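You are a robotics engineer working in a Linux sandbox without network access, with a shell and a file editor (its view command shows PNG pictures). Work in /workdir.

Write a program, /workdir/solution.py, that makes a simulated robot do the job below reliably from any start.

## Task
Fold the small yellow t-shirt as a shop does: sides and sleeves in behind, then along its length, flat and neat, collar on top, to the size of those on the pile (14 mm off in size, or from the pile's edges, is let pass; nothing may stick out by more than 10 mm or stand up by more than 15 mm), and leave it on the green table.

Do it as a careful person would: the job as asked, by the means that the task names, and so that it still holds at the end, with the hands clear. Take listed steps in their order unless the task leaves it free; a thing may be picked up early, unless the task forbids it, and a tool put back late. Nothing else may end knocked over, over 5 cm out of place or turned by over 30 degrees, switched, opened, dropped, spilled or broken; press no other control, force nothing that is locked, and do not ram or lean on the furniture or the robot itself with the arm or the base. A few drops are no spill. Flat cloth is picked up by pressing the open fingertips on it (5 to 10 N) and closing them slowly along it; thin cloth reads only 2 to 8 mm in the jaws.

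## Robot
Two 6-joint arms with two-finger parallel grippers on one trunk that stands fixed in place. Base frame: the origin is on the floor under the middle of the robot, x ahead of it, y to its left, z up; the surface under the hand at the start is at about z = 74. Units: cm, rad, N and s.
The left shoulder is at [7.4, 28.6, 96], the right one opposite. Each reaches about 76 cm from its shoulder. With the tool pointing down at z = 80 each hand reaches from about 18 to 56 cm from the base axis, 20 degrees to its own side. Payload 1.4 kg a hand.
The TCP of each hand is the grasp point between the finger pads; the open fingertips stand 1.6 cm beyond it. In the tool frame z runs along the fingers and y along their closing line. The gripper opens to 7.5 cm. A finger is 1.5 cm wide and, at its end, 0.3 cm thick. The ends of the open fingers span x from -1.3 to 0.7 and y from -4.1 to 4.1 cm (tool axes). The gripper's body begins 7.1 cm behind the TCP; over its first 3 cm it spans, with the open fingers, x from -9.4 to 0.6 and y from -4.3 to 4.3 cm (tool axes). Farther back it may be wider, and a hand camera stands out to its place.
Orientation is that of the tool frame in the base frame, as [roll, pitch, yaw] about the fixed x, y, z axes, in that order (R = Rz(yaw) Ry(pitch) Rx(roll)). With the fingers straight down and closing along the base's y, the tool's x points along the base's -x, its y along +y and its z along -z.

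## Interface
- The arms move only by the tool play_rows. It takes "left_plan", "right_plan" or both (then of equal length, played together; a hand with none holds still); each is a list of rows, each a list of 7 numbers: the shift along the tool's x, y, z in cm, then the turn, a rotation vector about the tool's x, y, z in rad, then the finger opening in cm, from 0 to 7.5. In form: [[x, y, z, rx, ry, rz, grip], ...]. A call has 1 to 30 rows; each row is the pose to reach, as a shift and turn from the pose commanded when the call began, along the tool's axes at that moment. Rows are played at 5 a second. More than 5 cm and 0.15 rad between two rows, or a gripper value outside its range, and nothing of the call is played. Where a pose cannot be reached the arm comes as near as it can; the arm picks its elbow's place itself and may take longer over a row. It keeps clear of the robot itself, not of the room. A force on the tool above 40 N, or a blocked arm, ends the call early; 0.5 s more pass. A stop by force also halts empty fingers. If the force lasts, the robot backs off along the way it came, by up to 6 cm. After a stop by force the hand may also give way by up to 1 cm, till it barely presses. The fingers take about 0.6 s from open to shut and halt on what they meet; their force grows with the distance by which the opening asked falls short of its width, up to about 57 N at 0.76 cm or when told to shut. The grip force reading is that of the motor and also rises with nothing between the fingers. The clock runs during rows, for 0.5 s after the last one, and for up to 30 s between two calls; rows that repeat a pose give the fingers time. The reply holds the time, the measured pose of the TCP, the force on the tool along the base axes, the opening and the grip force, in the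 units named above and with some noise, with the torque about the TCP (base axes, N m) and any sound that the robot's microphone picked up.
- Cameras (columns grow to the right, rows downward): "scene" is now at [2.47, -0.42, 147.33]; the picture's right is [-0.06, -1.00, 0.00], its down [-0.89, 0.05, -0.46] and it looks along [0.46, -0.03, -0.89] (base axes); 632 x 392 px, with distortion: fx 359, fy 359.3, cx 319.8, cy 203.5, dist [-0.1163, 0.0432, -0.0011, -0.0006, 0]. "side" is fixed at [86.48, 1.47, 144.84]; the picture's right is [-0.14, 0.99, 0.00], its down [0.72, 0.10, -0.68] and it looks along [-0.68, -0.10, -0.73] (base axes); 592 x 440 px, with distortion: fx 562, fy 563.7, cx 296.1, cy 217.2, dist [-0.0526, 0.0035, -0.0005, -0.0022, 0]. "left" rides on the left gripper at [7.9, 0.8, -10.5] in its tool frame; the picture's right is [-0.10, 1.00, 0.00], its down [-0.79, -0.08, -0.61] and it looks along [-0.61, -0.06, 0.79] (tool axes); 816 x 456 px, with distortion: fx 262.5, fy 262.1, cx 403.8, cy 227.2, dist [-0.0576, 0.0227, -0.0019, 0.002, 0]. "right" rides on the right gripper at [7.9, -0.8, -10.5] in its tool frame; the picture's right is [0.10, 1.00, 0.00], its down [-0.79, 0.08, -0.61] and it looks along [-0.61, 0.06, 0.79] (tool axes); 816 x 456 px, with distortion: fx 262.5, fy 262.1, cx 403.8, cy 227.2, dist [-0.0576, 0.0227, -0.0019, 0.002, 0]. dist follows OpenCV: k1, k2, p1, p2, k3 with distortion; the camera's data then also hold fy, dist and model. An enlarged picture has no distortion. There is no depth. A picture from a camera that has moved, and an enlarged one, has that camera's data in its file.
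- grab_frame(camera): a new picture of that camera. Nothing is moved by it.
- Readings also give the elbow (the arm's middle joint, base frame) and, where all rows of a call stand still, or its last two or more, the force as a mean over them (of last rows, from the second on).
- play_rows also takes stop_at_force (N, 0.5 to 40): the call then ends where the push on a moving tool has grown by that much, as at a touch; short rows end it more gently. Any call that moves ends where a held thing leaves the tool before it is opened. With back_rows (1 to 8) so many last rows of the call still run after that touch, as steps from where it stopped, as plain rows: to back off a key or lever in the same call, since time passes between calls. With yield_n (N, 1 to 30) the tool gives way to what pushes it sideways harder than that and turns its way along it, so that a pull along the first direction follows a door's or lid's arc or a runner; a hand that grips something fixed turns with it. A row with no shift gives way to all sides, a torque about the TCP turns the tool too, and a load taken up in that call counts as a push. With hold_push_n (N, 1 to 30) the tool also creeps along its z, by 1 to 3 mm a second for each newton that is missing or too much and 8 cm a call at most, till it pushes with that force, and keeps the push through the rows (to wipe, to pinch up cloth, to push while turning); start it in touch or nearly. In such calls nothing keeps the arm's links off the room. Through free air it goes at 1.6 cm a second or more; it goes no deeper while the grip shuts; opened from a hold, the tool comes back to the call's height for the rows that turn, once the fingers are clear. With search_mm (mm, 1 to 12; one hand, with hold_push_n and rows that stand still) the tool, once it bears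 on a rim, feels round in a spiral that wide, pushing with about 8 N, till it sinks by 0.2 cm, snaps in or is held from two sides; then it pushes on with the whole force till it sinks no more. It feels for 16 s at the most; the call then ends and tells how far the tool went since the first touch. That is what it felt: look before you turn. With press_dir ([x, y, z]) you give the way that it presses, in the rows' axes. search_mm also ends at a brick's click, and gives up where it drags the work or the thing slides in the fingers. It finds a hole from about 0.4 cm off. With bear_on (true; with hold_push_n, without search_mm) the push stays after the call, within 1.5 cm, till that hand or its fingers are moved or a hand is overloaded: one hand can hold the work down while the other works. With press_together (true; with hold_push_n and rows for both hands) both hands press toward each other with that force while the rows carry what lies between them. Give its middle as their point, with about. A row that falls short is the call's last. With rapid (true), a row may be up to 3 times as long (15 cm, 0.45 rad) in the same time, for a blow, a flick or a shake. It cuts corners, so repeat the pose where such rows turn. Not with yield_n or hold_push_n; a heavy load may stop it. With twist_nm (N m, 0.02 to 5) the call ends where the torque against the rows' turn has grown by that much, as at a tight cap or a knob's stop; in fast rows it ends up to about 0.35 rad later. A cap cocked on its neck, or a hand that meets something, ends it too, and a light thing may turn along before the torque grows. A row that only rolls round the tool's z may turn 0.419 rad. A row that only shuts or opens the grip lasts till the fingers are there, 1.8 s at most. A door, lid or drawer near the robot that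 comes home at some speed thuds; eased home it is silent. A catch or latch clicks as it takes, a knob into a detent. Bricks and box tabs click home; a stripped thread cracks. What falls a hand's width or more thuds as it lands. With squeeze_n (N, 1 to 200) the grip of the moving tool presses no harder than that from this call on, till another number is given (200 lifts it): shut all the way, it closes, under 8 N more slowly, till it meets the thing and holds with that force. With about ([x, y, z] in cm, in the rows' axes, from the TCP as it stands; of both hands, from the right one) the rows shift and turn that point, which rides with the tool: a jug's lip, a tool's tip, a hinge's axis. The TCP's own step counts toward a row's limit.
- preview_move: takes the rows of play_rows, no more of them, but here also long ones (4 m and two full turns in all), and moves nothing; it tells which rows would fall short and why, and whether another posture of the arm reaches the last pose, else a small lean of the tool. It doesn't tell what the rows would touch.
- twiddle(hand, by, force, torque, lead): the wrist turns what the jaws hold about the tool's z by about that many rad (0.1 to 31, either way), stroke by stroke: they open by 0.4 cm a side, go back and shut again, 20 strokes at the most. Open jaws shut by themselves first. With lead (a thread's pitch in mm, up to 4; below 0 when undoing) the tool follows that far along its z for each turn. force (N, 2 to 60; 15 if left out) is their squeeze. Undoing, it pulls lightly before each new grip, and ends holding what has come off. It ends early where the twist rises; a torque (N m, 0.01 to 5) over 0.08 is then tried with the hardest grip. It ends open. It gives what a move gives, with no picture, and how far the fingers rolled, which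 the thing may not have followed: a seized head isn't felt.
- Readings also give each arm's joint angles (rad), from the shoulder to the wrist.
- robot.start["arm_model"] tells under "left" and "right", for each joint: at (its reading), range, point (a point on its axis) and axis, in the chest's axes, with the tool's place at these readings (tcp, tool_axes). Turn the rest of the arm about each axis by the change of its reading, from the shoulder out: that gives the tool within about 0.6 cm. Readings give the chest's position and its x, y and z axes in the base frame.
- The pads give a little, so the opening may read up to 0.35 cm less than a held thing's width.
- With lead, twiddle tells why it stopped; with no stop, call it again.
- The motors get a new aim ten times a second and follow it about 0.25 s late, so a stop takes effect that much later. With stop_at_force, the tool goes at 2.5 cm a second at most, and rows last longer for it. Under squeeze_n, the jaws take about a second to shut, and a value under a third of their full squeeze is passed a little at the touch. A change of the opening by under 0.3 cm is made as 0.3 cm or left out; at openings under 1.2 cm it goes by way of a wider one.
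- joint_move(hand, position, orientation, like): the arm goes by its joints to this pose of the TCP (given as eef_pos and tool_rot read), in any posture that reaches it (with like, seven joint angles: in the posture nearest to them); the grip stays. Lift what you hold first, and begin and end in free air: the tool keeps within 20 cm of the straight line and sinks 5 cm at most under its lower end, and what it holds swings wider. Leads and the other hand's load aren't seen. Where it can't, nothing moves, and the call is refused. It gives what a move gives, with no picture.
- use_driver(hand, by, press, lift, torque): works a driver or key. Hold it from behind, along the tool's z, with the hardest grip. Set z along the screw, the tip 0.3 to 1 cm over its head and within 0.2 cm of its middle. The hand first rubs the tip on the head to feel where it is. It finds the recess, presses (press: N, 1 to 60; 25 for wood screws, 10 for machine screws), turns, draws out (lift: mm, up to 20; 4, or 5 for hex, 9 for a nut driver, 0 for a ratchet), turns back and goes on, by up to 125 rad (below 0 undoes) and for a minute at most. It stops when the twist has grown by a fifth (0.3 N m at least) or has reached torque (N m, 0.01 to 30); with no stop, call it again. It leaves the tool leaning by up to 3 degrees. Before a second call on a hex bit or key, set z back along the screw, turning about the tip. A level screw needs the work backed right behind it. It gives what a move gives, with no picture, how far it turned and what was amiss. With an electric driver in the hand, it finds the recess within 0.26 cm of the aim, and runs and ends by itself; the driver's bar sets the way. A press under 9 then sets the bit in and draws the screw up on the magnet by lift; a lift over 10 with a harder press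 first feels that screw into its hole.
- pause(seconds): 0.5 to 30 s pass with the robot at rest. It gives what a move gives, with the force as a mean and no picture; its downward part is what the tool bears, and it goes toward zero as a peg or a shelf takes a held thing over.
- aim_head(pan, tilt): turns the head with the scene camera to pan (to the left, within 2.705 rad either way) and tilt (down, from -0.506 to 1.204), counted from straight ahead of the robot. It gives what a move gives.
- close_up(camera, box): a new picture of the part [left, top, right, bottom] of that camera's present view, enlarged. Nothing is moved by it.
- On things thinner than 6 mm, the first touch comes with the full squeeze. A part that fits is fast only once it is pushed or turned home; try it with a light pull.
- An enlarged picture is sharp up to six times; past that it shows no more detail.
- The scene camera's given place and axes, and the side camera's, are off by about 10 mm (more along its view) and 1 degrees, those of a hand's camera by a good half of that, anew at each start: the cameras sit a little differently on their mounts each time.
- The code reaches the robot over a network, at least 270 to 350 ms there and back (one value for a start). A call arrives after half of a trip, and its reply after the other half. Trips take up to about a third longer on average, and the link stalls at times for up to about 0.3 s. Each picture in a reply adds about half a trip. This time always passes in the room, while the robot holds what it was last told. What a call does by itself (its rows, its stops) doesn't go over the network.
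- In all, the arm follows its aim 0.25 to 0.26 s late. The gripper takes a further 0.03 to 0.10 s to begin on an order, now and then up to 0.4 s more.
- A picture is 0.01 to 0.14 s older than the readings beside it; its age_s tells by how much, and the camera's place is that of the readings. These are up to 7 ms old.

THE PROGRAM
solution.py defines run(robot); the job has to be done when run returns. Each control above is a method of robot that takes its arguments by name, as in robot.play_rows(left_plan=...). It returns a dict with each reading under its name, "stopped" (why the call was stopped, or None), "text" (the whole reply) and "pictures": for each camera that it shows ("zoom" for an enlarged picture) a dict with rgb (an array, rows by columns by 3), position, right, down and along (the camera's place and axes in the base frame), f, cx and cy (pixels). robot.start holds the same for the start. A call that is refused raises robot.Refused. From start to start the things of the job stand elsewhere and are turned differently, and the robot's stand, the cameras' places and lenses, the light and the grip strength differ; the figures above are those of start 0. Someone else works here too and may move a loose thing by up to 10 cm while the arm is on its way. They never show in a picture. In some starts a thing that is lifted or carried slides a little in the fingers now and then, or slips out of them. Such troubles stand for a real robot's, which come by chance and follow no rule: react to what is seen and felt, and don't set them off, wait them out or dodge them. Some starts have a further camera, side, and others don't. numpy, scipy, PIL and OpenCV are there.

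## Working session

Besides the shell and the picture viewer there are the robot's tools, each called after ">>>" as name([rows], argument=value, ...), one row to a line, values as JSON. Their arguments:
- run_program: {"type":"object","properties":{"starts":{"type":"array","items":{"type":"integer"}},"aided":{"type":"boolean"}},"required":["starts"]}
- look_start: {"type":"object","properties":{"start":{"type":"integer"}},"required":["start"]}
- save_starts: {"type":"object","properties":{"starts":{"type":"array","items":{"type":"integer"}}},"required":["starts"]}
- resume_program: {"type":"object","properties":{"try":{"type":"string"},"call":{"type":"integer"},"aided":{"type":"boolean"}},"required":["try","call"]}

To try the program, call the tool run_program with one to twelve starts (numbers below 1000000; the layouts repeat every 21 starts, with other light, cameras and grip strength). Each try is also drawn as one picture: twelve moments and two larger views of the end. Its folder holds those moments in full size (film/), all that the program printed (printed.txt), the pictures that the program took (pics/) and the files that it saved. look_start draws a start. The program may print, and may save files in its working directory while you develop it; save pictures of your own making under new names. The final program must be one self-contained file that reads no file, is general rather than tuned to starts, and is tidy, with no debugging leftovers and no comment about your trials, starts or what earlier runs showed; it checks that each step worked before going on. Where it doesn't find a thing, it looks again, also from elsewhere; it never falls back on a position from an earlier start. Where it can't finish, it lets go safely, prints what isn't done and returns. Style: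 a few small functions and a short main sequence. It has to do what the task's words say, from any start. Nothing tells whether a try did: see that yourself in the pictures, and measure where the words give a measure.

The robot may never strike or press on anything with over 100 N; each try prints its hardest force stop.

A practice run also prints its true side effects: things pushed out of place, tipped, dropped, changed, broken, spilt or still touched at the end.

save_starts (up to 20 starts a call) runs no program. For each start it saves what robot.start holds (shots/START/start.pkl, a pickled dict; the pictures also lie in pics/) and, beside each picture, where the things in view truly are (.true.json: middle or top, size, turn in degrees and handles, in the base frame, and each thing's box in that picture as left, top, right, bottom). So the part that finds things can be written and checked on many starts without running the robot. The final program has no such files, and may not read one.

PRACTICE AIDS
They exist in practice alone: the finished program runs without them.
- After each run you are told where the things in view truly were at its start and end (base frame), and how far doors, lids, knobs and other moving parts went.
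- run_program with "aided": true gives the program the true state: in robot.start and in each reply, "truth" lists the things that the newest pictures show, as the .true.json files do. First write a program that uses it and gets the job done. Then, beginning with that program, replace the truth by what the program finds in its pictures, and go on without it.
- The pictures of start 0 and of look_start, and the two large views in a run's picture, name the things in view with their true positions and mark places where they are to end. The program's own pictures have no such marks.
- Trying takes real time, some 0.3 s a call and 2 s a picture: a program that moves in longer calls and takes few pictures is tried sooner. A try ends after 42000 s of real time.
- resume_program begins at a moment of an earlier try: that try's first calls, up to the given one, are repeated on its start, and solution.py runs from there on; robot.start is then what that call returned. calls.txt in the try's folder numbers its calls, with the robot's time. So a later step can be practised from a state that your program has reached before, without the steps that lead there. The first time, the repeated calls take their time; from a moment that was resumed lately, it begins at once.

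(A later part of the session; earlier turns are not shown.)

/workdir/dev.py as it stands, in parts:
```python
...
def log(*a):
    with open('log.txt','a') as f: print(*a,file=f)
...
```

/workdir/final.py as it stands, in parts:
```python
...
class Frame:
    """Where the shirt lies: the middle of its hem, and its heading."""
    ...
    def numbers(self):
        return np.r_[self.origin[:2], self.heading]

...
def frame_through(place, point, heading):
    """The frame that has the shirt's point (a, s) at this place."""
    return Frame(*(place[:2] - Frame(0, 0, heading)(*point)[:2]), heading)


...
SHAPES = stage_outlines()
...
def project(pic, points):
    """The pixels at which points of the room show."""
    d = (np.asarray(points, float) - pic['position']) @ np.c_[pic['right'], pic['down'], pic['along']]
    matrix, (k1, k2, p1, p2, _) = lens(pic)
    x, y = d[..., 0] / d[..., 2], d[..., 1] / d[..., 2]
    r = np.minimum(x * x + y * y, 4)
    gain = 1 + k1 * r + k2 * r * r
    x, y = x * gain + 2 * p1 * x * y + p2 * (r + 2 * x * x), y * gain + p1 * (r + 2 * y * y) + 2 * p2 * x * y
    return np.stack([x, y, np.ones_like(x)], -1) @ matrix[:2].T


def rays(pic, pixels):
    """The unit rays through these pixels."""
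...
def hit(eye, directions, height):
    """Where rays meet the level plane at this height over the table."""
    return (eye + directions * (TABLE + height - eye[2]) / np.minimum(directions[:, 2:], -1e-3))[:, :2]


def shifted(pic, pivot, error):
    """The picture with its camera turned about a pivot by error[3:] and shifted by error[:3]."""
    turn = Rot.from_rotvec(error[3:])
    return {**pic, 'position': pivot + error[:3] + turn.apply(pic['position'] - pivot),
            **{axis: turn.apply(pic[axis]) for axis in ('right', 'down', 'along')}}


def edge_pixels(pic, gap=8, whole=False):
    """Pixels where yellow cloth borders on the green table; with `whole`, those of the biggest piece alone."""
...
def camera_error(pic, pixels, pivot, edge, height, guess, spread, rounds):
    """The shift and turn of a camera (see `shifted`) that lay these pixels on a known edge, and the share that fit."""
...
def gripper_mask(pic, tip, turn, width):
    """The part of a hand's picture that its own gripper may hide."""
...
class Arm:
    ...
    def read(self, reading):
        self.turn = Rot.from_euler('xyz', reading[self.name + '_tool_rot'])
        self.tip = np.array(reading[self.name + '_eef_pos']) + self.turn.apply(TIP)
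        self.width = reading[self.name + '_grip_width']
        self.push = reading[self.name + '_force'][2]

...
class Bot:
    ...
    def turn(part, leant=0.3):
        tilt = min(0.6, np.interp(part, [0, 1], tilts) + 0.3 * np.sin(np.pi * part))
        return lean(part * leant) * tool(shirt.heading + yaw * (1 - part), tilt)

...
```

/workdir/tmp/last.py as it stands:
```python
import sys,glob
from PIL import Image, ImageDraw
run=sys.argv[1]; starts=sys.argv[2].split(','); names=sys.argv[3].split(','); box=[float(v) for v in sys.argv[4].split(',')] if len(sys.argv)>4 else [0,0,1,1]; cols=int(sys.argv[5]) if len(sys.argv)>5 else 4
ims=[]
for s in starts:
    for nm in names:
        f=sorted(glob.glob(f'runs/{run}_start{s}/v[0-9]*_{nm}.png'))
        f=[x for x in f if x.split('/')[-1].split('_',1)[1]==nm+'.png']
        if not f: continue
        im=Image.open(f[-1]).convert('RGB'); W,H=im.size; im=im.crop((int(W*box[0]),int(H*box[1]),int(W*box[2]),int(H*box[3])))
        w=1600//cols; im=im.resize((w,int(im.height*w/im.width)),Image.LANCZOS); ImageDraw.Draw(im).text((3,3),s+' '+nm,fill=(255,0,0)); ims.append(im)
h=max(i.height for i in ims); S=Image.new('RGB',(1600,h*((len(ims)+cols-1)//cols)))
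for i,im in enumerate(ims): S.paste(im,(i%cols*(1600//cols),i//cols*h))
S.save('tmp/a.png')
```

```bash
cd /workdir; python3 tmp/last.py 020 2,4,8,9,12,14,16,18,0,3,17,19 H1 0.05,0.1,0.95,0.9 6; for s in 16 18; do echo == $s; awk '/AT H0/{p=1} p' runs/020_start$s/log.txt | grep -E 'sight|MISS|TRY|UPSET|AT [HS]|pinch|FOLD|SLIDE|PICK|HELD' | sed 's/  */ /g' | cut -c1-120 | head -42; done
```

```text
== 16
 AT H0 [ 30.28 -18.84 -0. ] pile -45.3
SLIDE [ 30.28 -18.84 -0. ] to [ 29.64 -27.9 -0.01] by [18.2 5. ] tilt 0.1
 sight right at [ 49.09 -13.49 78.71] off [-0.68 -2.27 -0.39] turn [-1.4 1.5 3.4] q 1.0 n 705
 MISS [0.11 0.05 0. ]
 AT H1 [ 29.14 -24.44 -0.06] pile -45.1
FOLD 1 [0.4 0.15]
 sight right at [ 54.17 -30.98 84.18] off [-1.15 -2.69 0.39] turn [-0.9 1.7 2.6] q 0.97 n 560
 sight right at [55.18 -4.68 78.99] off [-1.62 -2.86 0.34] turn [-1.8 2.3 4.5] q 0.82 n 597
 sight right TOUCH at [55.72 -4.55 74.15] off [-0.94 -2.69 -0.25] turn [-1.8 0.3 4.4] q 0.96 n 462
 MISS [-0.27 -0.03 -0. ]
[98s/719] pinch r tip [55.34 -6.17 74.77] F [-0.8, 1.4, 8.5] w 0.0
[99s/722] pinch r tip [55.32 -6.25 77.77] F [-4.1, -3.0, 0.2] w 0.0
 TRY 0 []
 sight right at [55.27 -5.06 79.12] off [-1.61 -2.98 0.35] turn [-0.9 2.2 5.8] q 0.7 n 621
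 sight right TOUCH at [55.45 -4.71 74.2 ] off [-0.96 -2.83 -0.27] turn [-1.2 0.9 5.6] q 0.97 n 462
 MISS [-0.41 -0.14 -0. ]
[108s/742] pinch r tip [55.14 -4.76 74.87] F [0.9, 4.9, 5.8] w 0.0
[109s/745] pinch r tip [55.49 -4.89 78.03] F [-4.6, -3.0, 0.3] w 0.0
 TRY 1 []
 sight right at [55. -5.14 78.63] off [-1.53 -3.07 0.04] turn [-0.2 0.3 6.7] q 0.76 n 611
 sight right TOUCH at [54.69 -5.12 74.25] off [-0.99 -2.88 -0.24] turn [-0.4 0.4 6.7] q 0.97 n 417
 MISS [-0.07 -0.01 -0. ]
[118s/809] pinch r tip [54.64 -4.52 74.49] F [-0.5, 4.3, 5.1] w 0.0
[119s/812] pinch r tip [54.93 -4.6 77.43] F [2.4, 0.5, -1.1] w 0.0
 TRY 2 []
UPSET the fingers caught no cloth
 AT H2 [ 29.19 -24.35 -0.06] pile -45.3
FOLD 1 [0.4 0.15]
 sight right at [ 54.65 -30.06 83.42] off [-1.3 -2.71 0.03] turn [-0.2 0.6 3. ] q 0.94 n 548
 sight right at [55.52 -4.33 78.43] off [-1.58 -2.99 0.4 ] turn [-1.6 1.5 4.2] q 0.79 n 604
 sight right TOUCH at [56.01 -4.23 74.19] off [-1.1 -2.6 -0.31] turn [-2.4 0.9 4.2] q 0.98 n 378
 MISS [-0.42 -0.37 -0. ]
[140s/856] pinch r tip [55.72 -5.95 74.91] F [0.3, 2.7, 3.7] w 0.0
[141s/858] pinch r tip [56.04 -5.94 78.09] F [-4.1, -1.6, 0.0] w 0.0
 TRY 0 []
 sight right at [55.39 -4.91 78.78] off [-1.76 -2.99 0.43] turn [-0.8 2. 5.8] q 0.73 n 652
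 sight right TOUCH at [55.7 -4.63 74.23] off [-0.96 -2.81 -0.27] turn [-1.4 1.1 5.3] q 0.96 n 470
 MISS [-0.53 -0.24 -0. ]
[149s/877] pinch r tip [55.17 -4.56 74.92] F [-2.0, 1.5, 5.7] w 0.0
[151s/881] pinch r tip [55.47 -4.9 77.8 ] F [-0.8, -0.8, 0.7] w 0.0
 TRY 1 []
 sight right at [55.15 -5.17 78.66] off [-1.69 -3.1 0.15] turn [0.2 0. 6.6] q 0.78 n 612
== 18
 AT H0 [ 28.64 -13.16 -0.01] pile -39.8
SLIDE [ 28.64 -13.16 -0.01] to [ 27.19 -27.95 0.01] by [18. 3.7] tilt 0.1
 sight right at [47.64 -9.54 77.26] off [-0.85 -0.04 1.64] turn [ 4.4 -11.1 -1. ] q 1.0 n 705
 MISS [-0.52 -0.16 -0. ]
 AT H1 [ 28.14 -28.64 0.08] pile -40.1
FOLD 1 [0.25 0.2 ]
 sight right at [ 53.4 -34.22 83.82] off [-1.11 -3.31 2.3 ] turn [ -0.1 -11.8 -1.5] q 0.91 n 665
 sight right at [49.61 -2.74 77.95] off [-2.89 -0.59 1.68] turn [ 2.1 -7.3 -2.2] q 0.84 n 698
 sight right TOUCH at [50.46 -5.84 74.16] off [-4.76 -1.51 0.76] turn [ 0.7 -5.7 2. ] q 1.0 n 453
 MISS [ 1.02 0.49 -0. ]
 sight right TOUCH at [50.31 -6.09 74.22] off [-5.33 -2.03 0.76] turn [ 0.2 -5.9 2.6] q 1.0 n 454
 MISS [ 1.17 0.74 -0. ]
[116s/1105] pinch r tip [53.85 -6.21 74.97] F [0.3, 1.9, 6.6] w 0.14
[117s/1129] pinch r tip [53.71 -6.38 76.53] F [3.6, 1.8, -0.4] w 0.14
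 TRY 0 ['right']
 PICK 24.17 18.76
 HELD -0.48 2.57 z 4.6 line 13.68
 HELD 0.93 2.02 z 5.0 line 13.65
UPSET the side does not follow the sleeve
 AT H2 [ 28.29 -26.59 -0.17] pile -40.0
SLIDE [ 28.29 -26.59 -0.17] to [ 26.82 -25.26 -0.15] by [18.4 3.7] tilt 0.1
 sight right at [ 47.24 -25.3 75.6 ] off [-1.43 -2.42 -1.16] turn [ 0.4 -7.9 -1.5] q 1.0 n 439
 MISS [-1.28 -0.31 0. ]
 AT H3 [ 28.51 -26.56 0.1 ] pile -40.0
SLIDE [ 28.51 -26.56 0.1 ] to [ 27.63 -29.84 0.1 ] by [18.4 3.7] tilt 0.1
 sight right at [ 46.51 -20.36 79.2 ] off [-1.86 -1.74 -1.1 ] turn [-0.7 -5.6 -1.5] q 0.92 n 543
 MISS [-0.23 -0.01 0. ]
 AT H4 [ 28.42 -27.97 0.04] pile -39.9
FOLD 1 [0.25 0.2 ]
 sight right at [ 55.53 -32.88 86.08] off [-0.11 -3.11 1.86] turn [-0.9 -7.1 -0.4] q 0.88 n 407
 sight right at [51.95 -4.6 76.23] off [-1.19 -2.49 -1.18] turn [ 1.8 -4.1 -1. ] q 0.94 n 407
 sight right TOUCH at [52.11 -6.03 74.1 ] off [-1.19 -2.49 0.69] turn [ 1.8 -4.1 -1. ] q 0.0 n 0
 MISS [0.62 0.34 0. ]
 sight right TOUCH at [52.86 -5.49 74.1 ] off [-1.19 -2.49 0.21] turn [ 1.8 -4.1 -1. ] q 0.0 n 0
 MISS [-0.14 -0.19 0. ]
[191s/1804] pinch r tip [52.89 -7.01 72.07] F [0.6, 3.0, 2.2] w 0.0
[192s/1806] pinch r tip [53.15 -7.05 74.32] F [2.9, 2.0, -0.6] w 0.0
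 TRY 0 []
 sight right at [52.98 -5.93 79.04] off [-0.97 -2.59 -1.16] turn [ 2.6 -4.9 -1.6] q 0.94 n 396
 sight right TOUCH at [51.72 -6.15 74.1 ] off [-0.97 -2.59 0.67] turn [ 2.6 -4.9 -1.6] q 0.0 n 0
 MISS [0.61 0.15 0. ]
[202s/1828] pinch r tip [52.03 -7.63 72.22] F [-0.6, 1.9, 5.3] w 0.0
```

View /workdir/tmp/a.png

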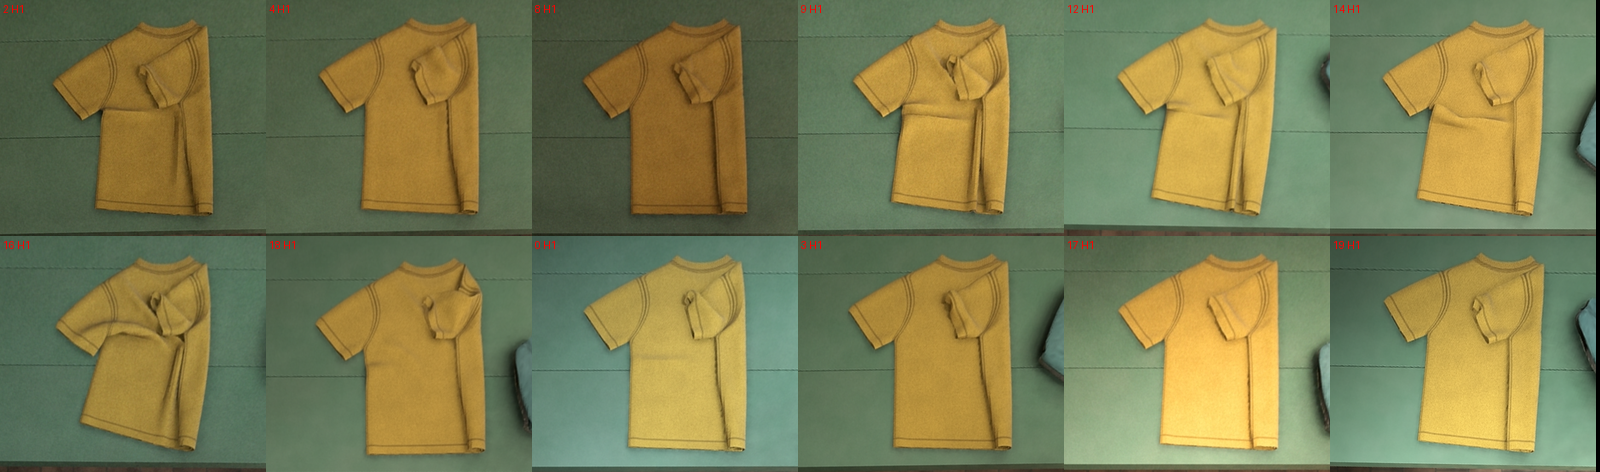

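```bash
cd /workdir; python3 tmp/last.py 018 1,0,5,3,15,7,6,13,19,17,10,11 H1 0.05,0.1,0.95,0.9 6; grep -h -A0 'SLIDE' runs/018_start*/log.txt | grep '2.4' | tr -s ' ' | cut -c1-100; grep -E 'tipv|sight|SURVEY|MISS|PICK|HELD' runs/020_start18/log.txt | head -16 | tr -s ' '; grep -h tipv runs/020_start*/log.txt | tr -s ' ' | tr '\n' ' '
```

```text
SLIDE [ 32.4 -24.2 0.11] to [ 29.09 -21. 0. ] tilt 0.1
SLIDE [38.56 -4.93 -0.04] to [ 31.02 -12.47 0. ] tilt 0.4
SLIDE [ 31.99 -10.45 -0.12] to [ 31.02 -12.49 0. ] tilt 0.1
SURVEY 1.0 [-2.58 0.26 2.48] [ 0.31 -1.38 0.77]
 tipv left [-7.45 0.03 12.88]
 sight left at [32.88 -0.44 85.14] off [-3.58 -1.7 -0.02] turn [ 1. -1.2 1.4] q 0.99 n 704
 tipv right [-6.93 0.81 12.34]
 sight right at [ 39.75 -10.37 88.57] off [-3.7 -1.16 0.29] turn [ 2.5 -5.7 -1.2] q 1.0 n 655
 sight right at [ 44.76 -11.97 78.66] off [-3.9 -1.33 -0.23] turn [ 2. -5.5 -0.9] q 1.0 n 793
 MISS [0.65 0.33 0. ]
 sight right at [55.46 -7.8 86.34] off [-2.19 -0.28 2.86] turn [ 4.3 -8. -1.3] q 1.0 n 608
 sight right at [ 52.73 -36.59 76.66] off [-2.64 -2.34 0.72] turn [ 0.3 -7. -1.1] q 0.96 n 628
 sight right TOUCH at [ 52.51 -34.47 74.02] off [-3.94 -2.44 0.41] turn [ 0.7 -5.9 -2.5] q 1.0 n 372
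 MISS [ 0.9 0.09 -0. ]
 sight right TOUCH at [ 53.53 -34.33 74.11] off [-4.11 -2.26 0.2 ] turn [ 0.9 -6.2 -2.1] q 0.99 n 391
 MISS [-0.13 -0.05 -0. ]
 PICK 26.02 19.35
 HELD 0.14 2.68 z 4.4 line 10.21
 HELD 1.61 2.06 z 4.6 line 8.63
 tipv left [-7.18 -0.84 11.78]  tipv right [-7.89 0.62 12.29]  tipv left [-7.83 -1.03 12.14]  tipv right [-6.5 0.8 11.8]  tipv left [-7.46 -1.11 11.42]  tipv right [-6.86 0.76 11.76]  tipv left [-7.17 -0.07 11.67]  tipv right [-8.13 1.74 12.58]  tipv left [-7.55 -1.01 12.68]  tipv right [-7.2 0.57 11.89]  tipv left [-7.45 0.03 12.88]  tipv right [-6.93 0.81 12.34]  tipv left [-7.5 -0.97 12.18]  tipv right [-7.09 0.73 12.75]  tipv left [-7.36 -1. 11.46]  tipv right [-7.04 0.44 12.07]  tipv left [-6.8 -0.44 12.05]  tipv right [-8.06 0.71 12.59]  tipv left [-7.4 -0.48 12.76]  tipv right [-7. 0.61 11.42]  tipv left [-7.66 -0.63 12.63]  tipv right [-7.46 1.05 11.83]  tipv left [-7.56 -0.85 12.25]  tipv right [-7.92 0.65 13.13] 
```

View /workdir/tmp/a.png

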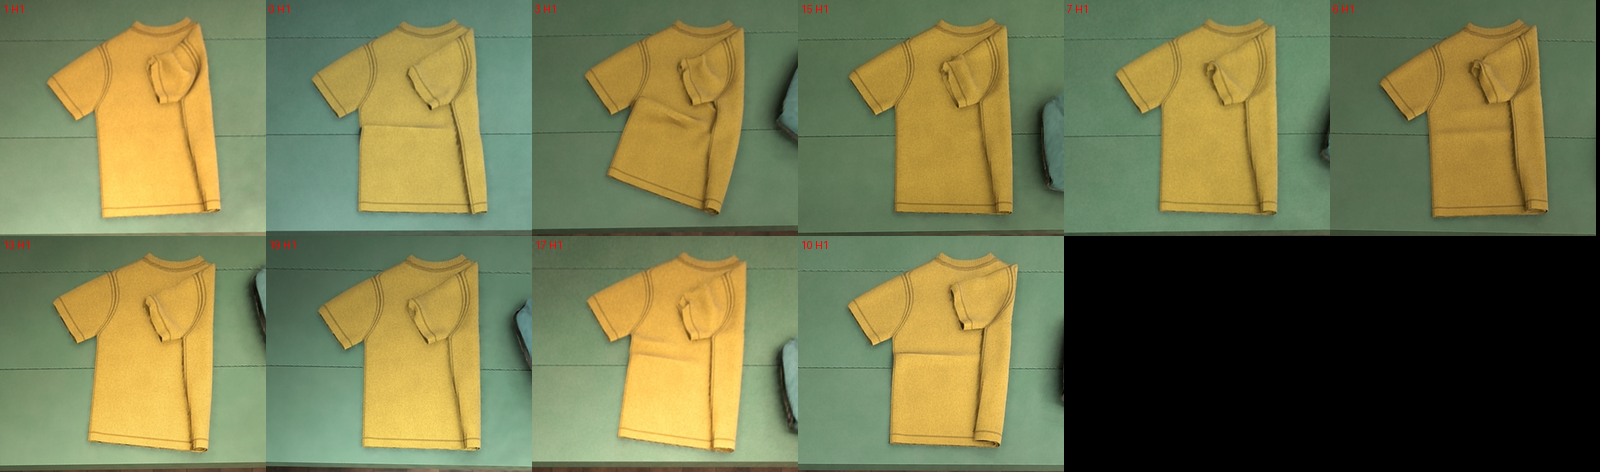

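```bash
cd /workdir; grep -E 'sight|AT |truth [FH]|touch|SURVEY' runs/020_start18/log.txt | head -42 | tr -s ' ' | sed "s/'top_z'.*'own_corners'//; s/'corners': \[\[.*\]\], :/own/; s/'lies.*//" | cut -c1-150; ls runs/020_start18/pics | grep -E 'right.png' | head -14 | tr '\n' ' '; for s in 2 4 8 9 12 14 16 18 0 3 17 19; do grep -h SURVEY runs/020_start$s/log.txt | tr -s ' '; done
```

```text
SURVEY 1.0 [-2.58 0.26 2.48] [ 0.31 -1.38 0.77]
 truth F0 {own [[34.7, -20.3, 74.2], [35.5, 6.6, 74.5], [62.7, 13.2, 74.3], [61.4, -28.6, 74.3]], 
 AT F0 [31.46 -9. -0.03] pile -39.9
 sight left at [32.88 -0.44 85.14] off [-3.58 -1.7 -0.02] turn [ 1. -1.2 1.4] q 0.99 n 704
 sight right at [ 39.75 -10.37 88.57] off [-3.7 -1.16 0.29] turn [ 2.5 -5.7 -1.2] q 1.0 n 655
 sight right at [ 44.76 -11.97 78.66] off [-3.9 -1.33 -0.23] turn [ 2. -5.5 -0.9] q 1.0 n 793
[20s/40] touch r tip [ 43.92 -12.63 75.64] F [0.9, 0.1, -0.3] w 3.47
[22s/60] touch r tip [ 43.73 -12.69 73.94] F [-1.9, -0.1, 6.3] w 3.47
 truth F1 {own [[31.2, -23.8, 74.2], [32.0, 3.1, 74.4], [58.9, 9.9, 74.3], [58.2, -31.6, 74.2]], 
 AT F1 [ 27.89 -12.53 -0.02] pile -40.0
 sight right at [55.46 -7.8 86.34] off [-2.19 -0.28 2.86] turn [ 4.3 -8. -1.3] q 1.0 n 608
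 sight right at [ 52.73 -36.59 76.66] off [-2.64 -2.34 0.72] turn [ 0.3 -7. -1.1] q 0.96 n 628
[40s/168] touch r tip [ 53.58 -34.65 75.69] F [-4.8, 0.3, 0.9] w 4.07
[42s/183] touch r tip [ 53.81 -34.37 74.34] F [-3.3, -0.2, 4.7] w 4.07
 sight right TOUCH at [ 52.51 -34.47 74.02] off [-3.94 -2.44 0.41] turn [ 0.7 -5.9 -2.5] q 1.0 n 372
[45s/230] touch r tip [ 53.73 -34.35 76.57] F [-1.6, -0.2, 1.0] w 4.07
[47s/244] touch r tip [ 54.7 -34.3 74.46] F [1.7, -0.4, 3.8] w 4.07
[49s/270] touch r tip [ 55. -34.41 74.63] F [-2.8, -0.2, 7.4] w 4.07
 sight right TOUCH at [ 53.53 -34.33 74.11] off [-4.11 -2.26 0.2 ] turn [ 0.9 -6.2 -2.1] q 0.99 n 391
 truth H0 {own [[32.8, -16.6, 74.7], [32.5, 2.5, 74.4], [59.4, 9.6, 74.2], [60.4, -9.8, 75.3]], 
 AT H0 [ 28.64 -13.16 -0.01] pile -39.8
 sight right at [47.64 -9.54 77.26] off [-0.85 -0.04 1.64] turn [ 4.4 -11.1 -1. ] q 1.0 n 705
[84s/736] touch r tip [47.36 -9.46 76.04] F [0.7, 0.6, -0.1] w 7.45
[86s/782] touch r tip [47.19 -9.46 75.86] F [-0.2, -1.8, 9.2] w 7.45
 truth H1 {own [[32.9, -31.1, 74.7], [32.2, -12.1, 74.4], [56.7, -3.5, 74.2], [59.8, -22.7, 75.3]], 
 AT H1 [ 28.14 -28.64 0.08] pile -40.1
 sight right at [ 53.4 -34.22 83.82] off [-1.11 -3.31 2.3 ] turn [ -0.1 -11.8 -1.5] q 0.91 n 665
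 sight right at [49.61 -2.74 77.95] off [-2.89 -0.59 1.68] turn [ 2.1 -7.3 -2.2] q 0.84 n 698
[104s/934] touch r tip [51.28 -4.95 76.2 ] F [1.5, 0.4, -0.5] w 3.96
[106s/964] touch r tip [52.34 -4.92 75.07] F [-4.6, -1.6, 7.3] w 3.94
 sight right TOUCH at [50.46 -5.84 74.16] off [-4.76 -1.51 0.76] turn [ 0.7 -5.7 2. ] q 1.0 n 453
[109s/1009] touch r tip [52.33 -4.96 77.05] F [3.3, 2.6, -0.1] w 3.96
[112s/1028] touch r tip [52.46 -4.82 75.28] F [0.0, 1.4, 3.2] w 3.96
[113s/1054] touch r tip [52.75 -4.65 75.15] F [-2.3, -1.5, 4.9] w 3.96
 sight right TOUCH at [50.31 -6.09 74.22] off [-5.33 -2.03 0.76] turn [ 0.2 -5.9 2.6] q 1.0 n 454
 truth H2 {own [[33.4, -30.1, 74.7], [31.9, -11.3, 74.9], [55.9, -22.7, 76.6], [60.3, -21.4, 75.3]], 
 AT H2 [ 28.29 -26.59 -0.17] pile -40.0
 sight right at [ 47.24 -25.3 75.6 ] off [-1.43 -2.42 -1.16] turn [ 0.4 -7.9 -1.5] q 1.0 n 439
[138s/1376] touch r tip [ 45.3 -25.84 73.64] F [0.8, 0.2, -0.8] w 7.51
[140s/1416] touch r tip [ 48.37 -25.81 74.95] F [-1.0, 0.0, 1.1] w 7.51
[141s/1438] touch r tip [ 48.38 -25.76 74.04] F [-0.1, -0.4, 1.1] w 7.51
[142s/1464] touch r tip [ 48.33 -25.75 73.32] F [0.5, -0.3, 2.1] w 7.51
000_right.png 013_right.png 016_right.png 028_right.png 031_right.png 034_right.png 040_right.png 071_right.png 083_right.png 086_right.png 089_right.png 095_right.png 114_right.png 128_right.png SURVEY 1.0 [-0.79 0.24 0.99] [ 0.31 -1.07 0.32]
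SURVEY 1.0 [ 0.37 -0.19 -0.67] [ 0.5 -1.12 0.23]
SURVEY 1.0 [ 0.2 -0.1 -0.35] [ 0.55 -0.32 0.25]
SURVEY 1.0 [-0.34 0.1 0.5 ] [ 0.06 -0.19 0.12]
SURVEY 1.0 [ 0.05 -0.02 -0.1 ] [ 0.14 -0.84 0.06]
SURVEY 1.0 [-0.81 0.09 1.05] [ 0.19 -1.03 0.19]
SURVEY 1.0 [-1.33 0.28 1.52] [ 0.49 -0.76 0.78]
SURVEY 1.0 [-2.58 0.26 2.48] [ 0.31 -1.38 0.77]
SURVEY 1.0 [-0.23 0.03 0.22] [ 0.56 -1.13 0.25]
SURVEY 1.0 [ 0.55 -0.07 -0.76] [ 0.06 0.24 -0. ]
SURVEY 1.0 [-0.54 0.08 0.8 ] [-1.16 -0.49 -0.42]
SURVEY 1.0 [-0.04 0.04 0.05] [-0.83 -0.12 -0.26]
```

```bash
cd /workdir; cat > tmp/rs.py <<'E'
import sys,json,numpy as np,cv2
sys.path.insert(0,'/workdir'); import final as S
from scipy.spatial.transform import Rotation as Rot
np.set_printoptions(precision=2,suppress=True)
def load(d,n):
    j=json.load(open(f'{d}/pics/{n}.json')); p={k:(np.array(v) if isinstance(v,list) else v) for k,v in j.items()}; p['rgb']=cv2.imread(f'{d}/pics/{n}.png')[...,::-1].copy(); return p
E
python3 - <<'E'
exec(open('/workdir/tmp/rs.py').read())
d='runs/020_start18'
def frame(c):
    c=np.array(c); h=(c[0]+c[1])/2; v=c[1]-c[0]; return S.Frame(h[0],h[1],np.arctan2(v[1],v[0])-np.pi/2)
ims=[]
for n,c,part in (('013',[[34.7,-20.3],[35.5,6.6]],-99),('016',[[34.7,-20.3],[35.5,6.6]],-99),('028',[[31.2,-23.8],[32,3.1]],-99),('031',[[31.2,-23.8],[32,3.1]],-99)):
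    p=load(d,n+'_right'); F=frame(c); known=np.array([F(a,s)[:2] for a,s in S.SHAPES[0]])
    R=np.c_[p['right'],p['down'],p['along']]@np.linalg.inv(np.c_[[.1,1,0],[-.79,.08,-.61],[-.61,.06,.79]]); turn=Rot.from_matrix(R)
    tip=p['position']+turn.apply([-6.93,.81,12.34]); px=S.edge_pixels(p,gap=18); px=px[~S.gripper_mask(p,tip,turn,7.5 if n=='013' else 4)[px[:,1],px[:,0]]]
    r=S.rays(p,px); px=px[(r[:,2]<-.25)&(np.linalg.norm(S.hit(p['position'],r,.25)-tip[:2],axis=1)<32)]
    for g in (np.zeros(6),np.r_[0,0,0,.035,-.095,-.02]):
        e,q=S.camera_error(p,px,tip,known,.25,g,np.array([1,1,.75,.03,.03,.03]),((1.5,30),(.5,60),(.2,100))); print(n,e[:3],np.degrees(e[3:]),round(q,2),len(px))
    im=p['rgb'].copy(); im[px[:,1],px[:,0]]=(255,0,0)
    q=S.shifted(p,tip,e); K=np.c_[known,np.full(len(known),74.25)]; K=K[(K-q['position'])@q['along']>2]
    for u,v in S.project(q,K).astype(int): cv2.circle(im,(int(u),int(v)),0,(0,0,255),1)
    ims.append(im)
cv2.imwrite('tmp/a.png',np.vstack([np.hstack(ims[:2]),np.hstack(ims[2:])])[...,::-1])
E
```

```text
013 [0.44 0.83 0.8 ] [ 2.45 -5.58 -1.38] 1.0 654
013 [0.31 0.82 0.78] [ 2.5  -5.77 -1.34] 1.0 654
016 [0.4  0.75 0.38] [ 2.01 -5.34 -1.03] 1.0 773
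016 [0.36 0.76 0.38] [ 2.02 -5.44 -1.02] 1.0 773
028 [-0.51 -0.8   1.19] [-2.14 -3.82  4.51] 0.15 608
028 [1.99 1.49 3.35] [ 4.62 -8.12 -1.28] 0.98 608
031 [ 0.88 -0.76  1.18] [ 0.43 -6.62 -1.83] 0.95 646
031 [ 0.77 -0.68  1.17] [ 0.08 -7.5  -2.09] 0.96 646
```

View /workdir/tmp/a.png

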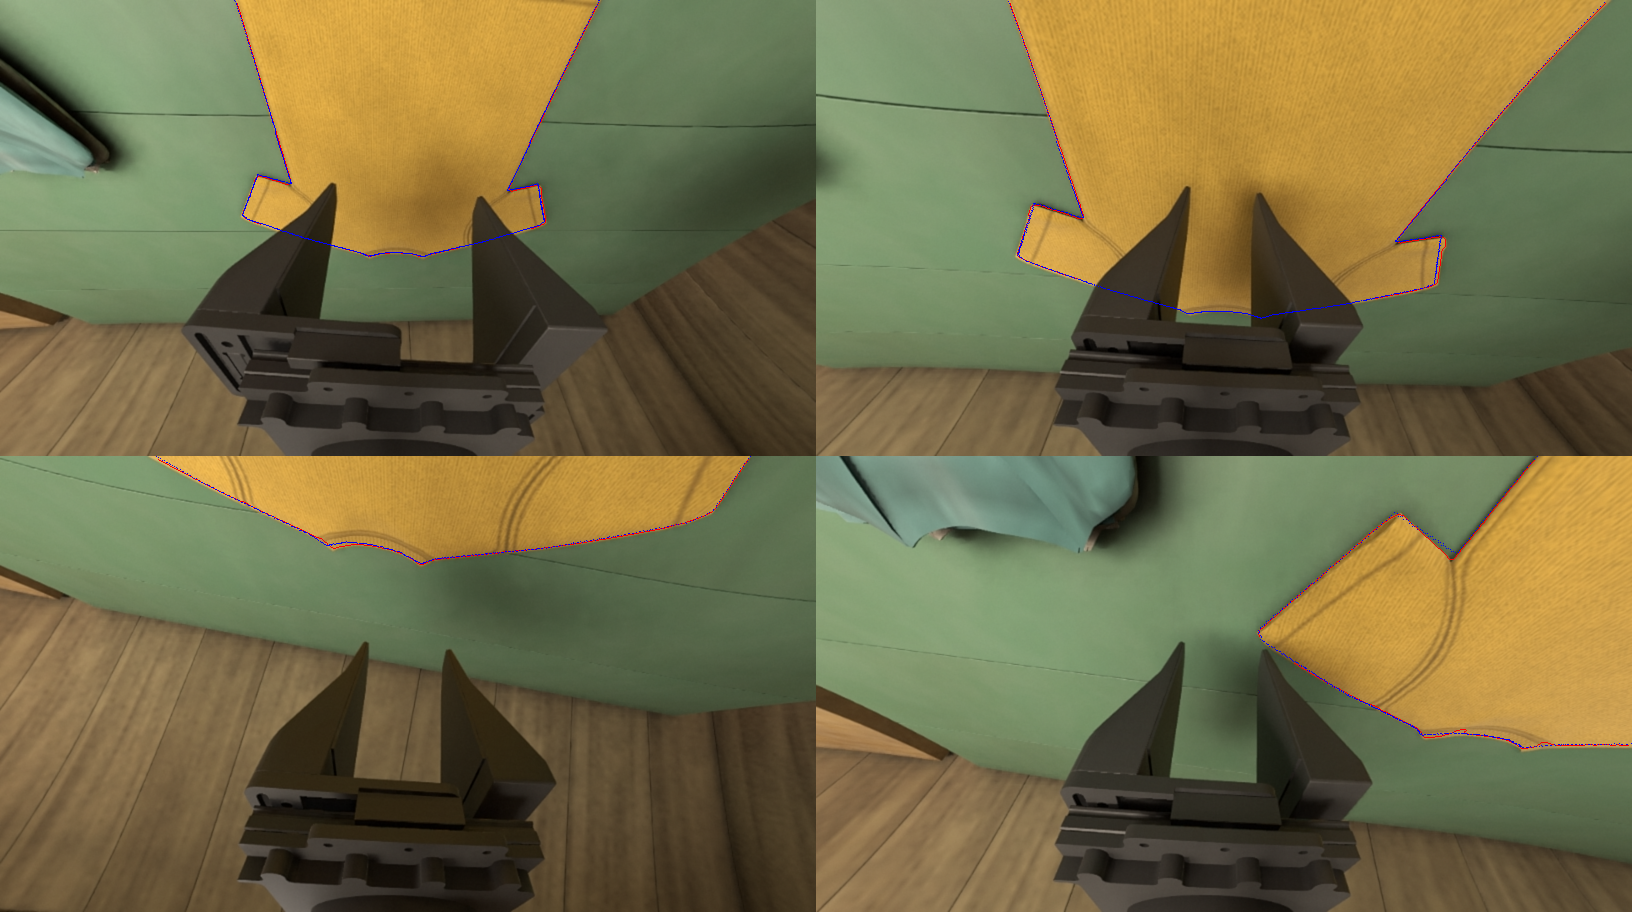

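```bash
cd /workdir; python3 - <<'E'
exec(open('/workdir/tmp/rs.py').read())
from scipy.optimize import least_squares
from scipy.spatial import cKDTree
d='runs/020_start18'
def frame(c):
    c=np.array(c); h=(c[0]+c[1])/2; v=c[1]-c[0]; return S.Frame(h[0],h[1],np.arctan2(v[1],v[0])-np.pi/2)
for n,c in (('013',[[34.7,-20.3],[35.5,6.6]]),('016',[[34.7,-20.3],[35.5,6.6]]),('028',[[31.2,-23.8],[32,3.1]]),('031',[[31.2,-23.8],[32,3.1]])):
    p=load(d,n+'_right'); F=frame(c); known=np.array([F(a,s)[:2] for a,s in S.SHAPES[0]]); tree=cKDTree(known)
    R=np.c_[p['right'],p['down'],p['along']]@np.linalg.inv(np.c_[[.1,1,0],[-.79,.08,-.61],[-.61,.06,.79]]); turn=Rot.from_matrix(R)
    tip=p['position']+turn.apply([-6.93,.81,12.34]); px=S.edge_pixels(p,gap=18); px=px[~S.gripper_mask(p,tip,turn,7.5 if n=='013' else 4)[px[:,1],px[:,0]]]
    r=S.rays(p,px); px=px[(r[:,2]<-.2)]
    if n=='013': print({k:p[k] for k in('f','fy','cx','cy','dist','age_s')})
    e0,q=S.camera_error(p,px,tip,known,.25,np.r_[0,0,0,.035,-.095,-.02],np.array([1,1,.75,.03,.03,.03]),((1.5,30),(.5,60),(.2,100)))
    def res(x,fix=None):
        x=x.copy()
        if fix is not None: x[2]=fix
        q=S.shifted({**p,'f':p['f']*(1+x[6]),'fy':p['fy']*(1+x[6])},tip,x[:6]); r=S.rays(q,px); return tree.query(S.hit(q['position'],r,.25))[0]*np.sqrt(-r[:,2])
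    for free,fix in((0,None),(1,None),(0,0.5)):
        o=least_squares(lambda x:np.r_[res(x,fix),x[6]*(1e3 if not free else 0.1)],np.r_[e0,0],x_scale=[1,1,1,.03,.03,.03,.02],loss='soft_l1',f_scale=.1)
        print(n,'tipz',tip[2].round(1),'age',p['age_s'],'freef' if free else 'fixz' if fix else '     ',o.x[:3],np.degrees(o.x[3:6]),o.x[6].round(3),'rms',np.sqrt((res(o.x,fix)**2).mean()).round(3))
E
for r in 019 020; do for d in runs/${r}_start*; do echo -n "${d##*start}: "; grep -E 'sight right at' $d/log.txt | head -12 | sed -E 's/.*off \[[^]]* +(-?[0-9.]+) *\] turn.*/\1/' | tr '\n' ' '; echo; done; done
```

```text
{'f': 262.5, 'fy': 262.1, 'cx': 403.8, 'cy': 227.2, 'dist': array([-0.06,  0.02, -0.  ,  0.  ,  0.  ]), 'age_s': 0.036}
013 tipz 87.8 age 0.036       [12.01 -5.71 -9.75] [37.32  7.33 11.8 ] 0.0 rms 2.212
013 tipz 87.8 age 0.036 freef [11.32 -6.29 -9.1 ] [38.08  7.1  12.98] 0.082 rms 2.174
013 tipz 87.8 age 0.036 fixz [ 0.6  -9.4   1.41] [27.87  1.47  9.67] 0.481 rms 2.837
016 tipz 78.2 age 0.048       [0.35 0.75 0.38] [ 2.02 -5.43 -1.04] 0.0 rms 0.078
016 tipz 78.2 age 0.048 freef [0.27 0.75 0.44] [ 2.02 -5.56 -1.05] 0.006 rms 0.077
016 tipz 78.2 age 0.048 fixz [ 0.19  0.78 -0.79] [ 1.93 -5.58 -1.02] 0.006 rms 0.082
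028 tipz 82.9 age 0.02       [1.45 1.64 3.5 ] [ 3.91 -9.27 -2.43] -0.0 rms 0.067
028 tipz 82.9 age 0.02 freef [1.52 1.75 3.43] [  3.7  -10.68  -2.61] -0.03 rms 0.062
028 tipz 82.9 age 0.02 fixz [ 4.78e+00  3.49e+00 -1.50e+13] [ -5.87 -10.98 -12.96] 0.0 rms 0.334
031 tipz 75.8 age 0.018       [  5.91   7.78 -11.13] [19.32 -9.32 -4.87] 0.0 rms 0.0
031 tipz 75.8 age 0.018 freef [  5.46   8.3  -10.95] [ 20.23 -10.11  -5.07] -0.0 rms 0.0
031 tipz 75.8 age 0.018 fixz [-11.59   5.14   0.87] [ 22.84 -19.46  25.14] 1.586 rms 2.206
0: 
1: 
10: 
11: 
13: 
15: 
17: 
19: 
3: 
5: 
6: 
7: 
0: 
12: 
14: 
16: 
17: 
18: 
19: 
2: 
3: 
4: 
8: 
9: <stdin>:17: RuntimeWarning: invalid value encountered in sqrt
```

```bash
cd /workdir; cat > tmp/so.py <<'E'
import re,glob,sys,numpy as np
np.set_printoptions(precision=1,suppress=True,sign=' ',floatmode='fixed')
def vec(t): return np.array([float(x) for x in re.findall(r'-?\d+\.?\d*',t)])
for run in sys.argv[1].split(','):
  for d in sorted(glob.glob(f'runs/{run}_start*')):
    L=open(d+'/log.txt').read().split('\n'); o=[]; first=None; tag='m'; k=0
    for i,l in enumerate(L):
        if l.startswith('SLIDE'): tag='sl'
        if l.startswith('FOLD'): tag='L'; 
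        if '] fold_length' in l: break
        m=re.search(r'sight right  at (\[.*?\]) off (\[.*?\]) turn (\[.*?\])',l)
        if m:
            off=vec(m[2]); tw=vec(m[3])
            if first is None: first=off*[1,1,0]
            z=[vec(re.search(r'tip (\[.*?\])',x)[1])[2]-74 for x in L[i+1:i+5] if '] touch' in x]
            e=off-first; o.append(f"{tag}({e[0]:+.1f},{e[1]:+.1f},{e[2]:+.1f}|{tw[1]:+.0f})"+(f'z{z[-1]:.1f}' if z and tag!='L' else '')); tag='p'
    print(d[-2:],' '.join(o[:7]))
E
python3 tmp/so.py 020,019
```

```text
t0 m(+0.0,+0.0,+0.2|-2)z2.0 sl(-0.1,-0.1,+0.1|-2)z0.2 L(+0.1,-0.0,+0.1|-1) p(+0.1,-0.3,+0.1|-1)z0.1 sl(+0.2,+0.1,-0.0|-2)z0.1 L(+0.0,-0.8,+0.4|-2) p(-0.0,+0.2,+0.3|-1)z0.4
12 m(+0.0,+0.0,+0.0|+2)z2.4 sl(-0.1,+0.1,-0.1|+2)z0.2 L(+0.0,-0.2,-0.5|+2) p(-0.5,+0.3,-0.3|+2)z-0.0 sl(+0.3,+0.0,-0.4|+2)z-0.0 L(-0.4,-0.4,-0.3|+2) p(-0.6,-0.4,+0.2|+2)z0.9
14 m(+0.0,+0.0,+0.0|-0)z2.2 sl(-0.0,-0.3,-0.1|+0)z0.3 L(-0.1,-0.1,-0.2|-1) p(-0.1,-0.0,-0.1|+0)z0.1 sl(+0.2,+0.0,-0.3|-0)z0.0 L(+0.2,-0.7,+0.0|+0) p(-0.1,-0.1,-0.2|+0)z0.2
16 m(+0.0,+0.0,+0.1|+2)z1.9 sl(+0.0,+0.2,+0.0|+2)z0.2 L(+0.2,-0.1,-0.2|+2) p(-0.3,+0.1,-0.3|+2)z0.0 sl(+0.3,+0.1,-0.4|+2)z-0.1 L(-0.1,-0.3,+0.4|+2) p(-0.6,-0.5,+0.3|+2)z0.7
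17 m(+0.0,+0.0,-1.9|+6)z3.3 sl(+1.4,+1.1,-0.3|+4)z-0.1 L(+1.6,+0.9,-0.7|+3) p(+1.1,+2.3,-0.5|+4)z0.0 sl(+1.6,+0.9,-0.5|+3)z-0.2 L(+1.2,+1.8,-0.3|+4) p(+1.2,+0.7,-0.4|+4)z0.5
18 m(+0.0,+0.0,+0.3|-6)z1.6 sl(-0.2,-0.2,-0.2|-6)z-0.1 L(+1.5,+0.9,+2.9|-8) p(+1.1,-1.2,+0.7|-7)z0.3 sl(+2.9,+1.1,+1.6|-11)z1.9 L(+2.6,-2.2,+2.3|-12) p(+0.8,+0.6,+1.7|-7)z1.1
19 m(+0.0,+0.0,-0.1|+2) L(+0.3,-0.6,-0.5|+3) p(-0.8,+0.7,-0.3|+4)z-0.0 sl(+0.3,-0.1,-0.5|+3)z-0.2 L(-0.5,+0.6,-0.1|+4) p(-0.1,-0.5,-0.5|+4)z0.3 sl(-0.5,+0.1,-0.5|+3)z-0.2
t2 m(+0.0,+0.0,+0.0|+2)z1.9 sl(-0.1,-0.3,-0.2|+2)z-0.0 L(+0.2,+0.0,-0.3|+1) p(+0.5,+0.9,-0.1|+2)z0.0 sl(+0.2,+0.1,-0.3|+2)z-0.1 L(+0.2,+0.1,+0.5|+3) p(-0.2,-0.4,-0.3|+3)z0.1
t3 m(+0.0,+0.0,+0.0|+2)z2.2 sl(+0.0,+0.0,-0.1|+2)z0.1 L(+0.2,-0.2,-0.7|+1) p(+0.1,+0.7,-0.3|+2)z0.1 sl(+0.2,+0.1,-0.4|+2)z-0.1 L(-0.1,-0.1,+0.1|+2) p(-0.2,-0.0,-0.4|+2)z0.4
t4 m(+0.0,+0.0,+0.2|-1)z2.0 sl(-0.1,-0.3,+0.3|-1)z0.3 L(+0.1,+0.0,-0.0|-1) p(+0.5,+0.1,-0.1|-2)z0.1 sl(+0.3,+0.3,-0.2|-1)z-0.0 L(+0.5,-0.4,+0.1|-2) p(-0.3,+0.3,+0.0|-1)z0.2
t8 m(+0.0,+0.0,+0.1|+1)z2.1 sl(+0.2,-0.4,+0.0|+1)z0.2 L(+0.3,-0.5,-0.3|+1) p(+0.2,-0.0,+0.1|+1)z0.2 sl(+0.5,-0.1,-0.1|+1)z0.0 L(+0.3,-0.5,+0.3|+0) p(+0.3,-0.5,-0.1|+2)z0.3
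t9 m(+0.0,+0.0,+0.1|+0)z1.9 sl(+0.0,+0.2,+0.0|+1)z0.1 L(+0.0,-0.1,-0.3|+0) p(+0.3,+0.2,-0.1|-0)z0.0 sl(+0.3,+0.1,-0.2|+0)z-0.1 L(+0.3,-0.4,+0.0|-0) p(-0.2,-0.0,-0.4|+0)z-0.1
t0 m(+0.0,+0.0,+0.2|-2)z2.0 sl(+0.1,+0.2,+0.1|-2)z0.2 L(+0.2,+0.2,+0.1|-1) p(+0.3,-0.2,+0.1|-2)z0.2 sl(+0.3,+0.1,+0.1|-2)z0.1 L(+0.1,-0.7,+0.4|-2) p(+0.0,+0.3,+0.3|-1)z0.3
t1 m(+0.0,+0.0,+0.2|-1)z1.7 sl(+0.2,-0.5,+0.4|+0)z0.4 L(+0.4,-0.2,+0.0|-1) p(+0.5,-0.2,-0.1|-1)z0.1 sl(+0.4,+0.1,-0.0|-1)z0.1 L(+0.2,-0.7,+0.2|-1) p(+0.2,+0.1,-0.2|-2)z0.1
10 m(+0.0,+0.0,+0.9|-1)z1.9 sl(+0.2,-0.1,+0.8|-1)z0.8 L(-0.0,+0.2,+0.5|-1) p(-0.1,-0.2,+0.6|-2)z0.5 sl(+0.5,+0.1,+0.7|-1)z0.8 L(-0.2,-1.2,+0.7|-2) p(-0.7,-0.3,+0.9|-1)z1.0
11 m(+0.0,+0.0,+0.1|-1)z2.1 sl(+0.1,-0.2,+0.1|-1)z0.2 L(+0.3,-0.1,+0.2|-1) p(+0.0,+0.1,-0.2|-0)z0.1 sl(+0.5,+0.2,-0.1|-1)z0.1 L(+0.3,-0.8,-0.5|-0) p(+0.1,+0.2,+0.3|-0)z0.5
13 m(+0.0,+0.0,+0.1|-1)z1.9 sl(+0.1,-0.2,-0.1|-2)z0.2 L(+0.1,-0.2,-0.1|-2) p(+0.6,-0.4,-0.0|-2)z0.1 sl(+0.3,-0.2,-0.2|-2)z0.0 L(+0.5,-1.3,+0.0|-2) p(-0.2,-0.2,-0.1|-2)z0.1
15 m(+0.0,+0.0,-0.1|+2)z1.9 sl(+0.1,-0.4,-0.2|+2)z0.2 L(+0.1,-0.2,-0.6|+2) p(-0.0,+0.7,-0.2|+2)z-0.0 sl(+0.3,+0.0,-0.5|+2)z-0.1 L(+0.1,+0.3,+0.3|+3) p(-0.0,-0.1,-0.3|+3)z0.6
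17 m(+0.0,+0.0,-1.9|+6)z3.2 sl(+1.2,+0.9,-0.6|+4)z-0.3 L(+1.7,+0.6,-0.7|+3) p(+1.3,+2.2,-0.6|+4)z-0.1 sl(+1.7,+0.9,-0.4|+3)z-0.2 L(+1.4,+1.5,-0.6|+4) p(+1.6,+0.6,-0.6|+3)z0.1
19 m(+0.0,+0.0,-0.0|+2)z1.9 sl(+0.1,-0.3,-0.1|+2)z0.1 L(+0.4,-0.5,-0.3|+3) p(-0.7,+0.8,-0.3|+4)z-0.1 sl(+0.4,+0.1,-0.4|+3)z-0.1 sl(-0.3,+0.7,-0.0|+3)z0.1 L(-0.4,+0.4,+0.0|+4)
t3 m(+0.0,+0.0,+0.1|+3)z2.0 sl(+0.0,-0.0,-0.1|+3)z0.1 L(+0.2,-0.1,-0.7|+1) p(+0.1,+0.6,-0.2|+2)z0.1 sl(+0.2,+0.0,-0.3|+2)z-0.1 L(-0.2,-0.2,-0.0|+2) p(-0.1,-0.3,-0.6|+0)z0.2
t5 m(+0.0,+0.0,+0.1|+2)z1.8 sl(+0.0,+0.2,-0.1|+3)z0.0 L(+0.3,+0.0,-0.6|+2) p(+0.1,+1.0,-0.4|+4)z0.3 sl(+0.2,+0.1,-0.2|+3)z0.0 L(-0.5,+0.3,-0.8|+4) p(+0.2,-0.1,-0.5|+3)z0.5
t6 m(+0.0,+0.0,+0.2|-2)z2.0 sl(+0.0,+0.1,+0.1|-2)z0.2 L(+0.1,+0.0,+0.1|-2) p(-0.3,-0.5,+0.1|-3)z0.1 sl(+0.4,-0.1,+0.0|-2)z0.1 L(+0.3,-1.2,+0.0|-2) p(+0.1,-0.2,+0.4|-1)z0.4
t7 m(+0.0,+0.0,+0.2|-2)z2.0 sl(+0.3,-0.1,+0.0|-2)z0.1 L(+0.1,-0.0,+0.3|-3) p(+0.5,-0.5,+0.1|-1)z0.1 sl(+0.3,-0.1,-0.1|-2)z0.0 L(+0.2,-1.2,-0.1|-3) p(-0.2,+0.0,+0.2|-3)z0.2
```

```bash
cd /workdir; python3 - <<'E'
exec(open('/workdir/tmp/rs.py').read())
import glob,os
d='runs/020_start18'
def frame2(h,c):
    h=np.array(h); c=np.array(c); ang=np.arctan2(*(c-h)[::-1])-np.arctan2(21.3-13.45,27.1); return S.frame_through(h,(0,13.45),ang)
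print(sorted(os.path.basename(f)[:-4] for f in glob.glob(d+'/pics/0[0-9]*.png')))
ims=[]
for n,w,F in (('071',7.5,frame2([32.5,2.5],[59.4,9.6])),('083',4,frame2([32.2,-12.1],[56.7,-3.5])),('086',4,frame2([32.2,-12.1],[56.7,-3.5])),('089',4,frame2([32.2,-12.1],[56.7,-3.5]))):
    p=load(d,n+'_right'); known=np.array([F(a,s)[:2] for a,s in S.SHAPES[1]]); print(F.numbers())
    R=np.c_[p['right'],p['down'],p['along']]@np.linalg.inv(np.c_[[.1,1,0],[-.79,.08,-.61],[-.61,.06,.79]]); turn=Rot.from_matrix(R)
    tip=p['position']+turn.apply([-6.93,.81,12.34]); px=S.edge_pixels(p,gap=18); px=px[~S.gripper_mask(p,tip,turn,w)[px[:,1],px[:,0]]]
    r=S.rays(p,px); px=px[(r[:,2]<-.25)&(np.linalg.norm(S.hit(p['position'],r,.25)-tip[:2],axis=1)<32)]
    g=np.r_[.4,.75,.3,.035,-.095,-.02]
    e,q=S.camera_error(p,px,tip,known,.25,g,np.array([1,1,.75,.03,.03,.03]),((1.5,30),(.5,60),(.2,100))); print(n,e[:3],np.degrees(e[3:]),round(q,2),len(px))
    im=p['rgb'].copy(); im[px[:,1],px[:,0]]=(255,0,0)
    for err,col in((e,(0,0,255)),(g,(255,255,255))):
        q=S.shifted(p,tip,err); K=np.c_[known,np.full(len(known),74.25)]; K=K[(K-q['position'])@q['along']>2]
        for u,v in S.project(q,K).astype(int): cv2.circle(im,(int(u),int(v)),0,col,1)
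    ims.append(im)
cv2.imwrite('tmp/a.png',np.vstack([np.hstack(ims[:2]),np.hstack(ims[2:])])[...,::-1])
E
```

```text
['000_left', '000_right', '000_scene', '000_side', '003_scene', '004_zoom', '006_scene', '007_zoom', '009_left', '013_right', '016_right', '025_scene', '026_zoom', '028_right', '031_right', '034_right', '040_right', '045_zoom', '049_zoom', '051_zoom', '053_zoom', '056_zoom', '059_zoom', '066_scene', '067_zoom', '068_zoom', '071_right', '080_scene', '081_zoom', '083_right', '086_right', '089_right', '095_right']
[ 32.18 -10.95  -0.02]
071 [3.5  2.15 2.16] [  4.01 -11.61  -1.82] 0.98 682
[ 32.95 -25.53   0.06]
083 [-0.31 -0.32 -0.05] [-0.23 -4.91 -1.09] 0.35 657
[ 32.95 -25.53   0.06]
086 [2.8  1.8  2.04] [ 3.4  -7.95 -3.2 ] 0.83 698
[ 32.95 -25.53   0.06]
089 [1.08 1.17 1.19] [ 2.08 -7.01 -0.26] 0.92 597
```

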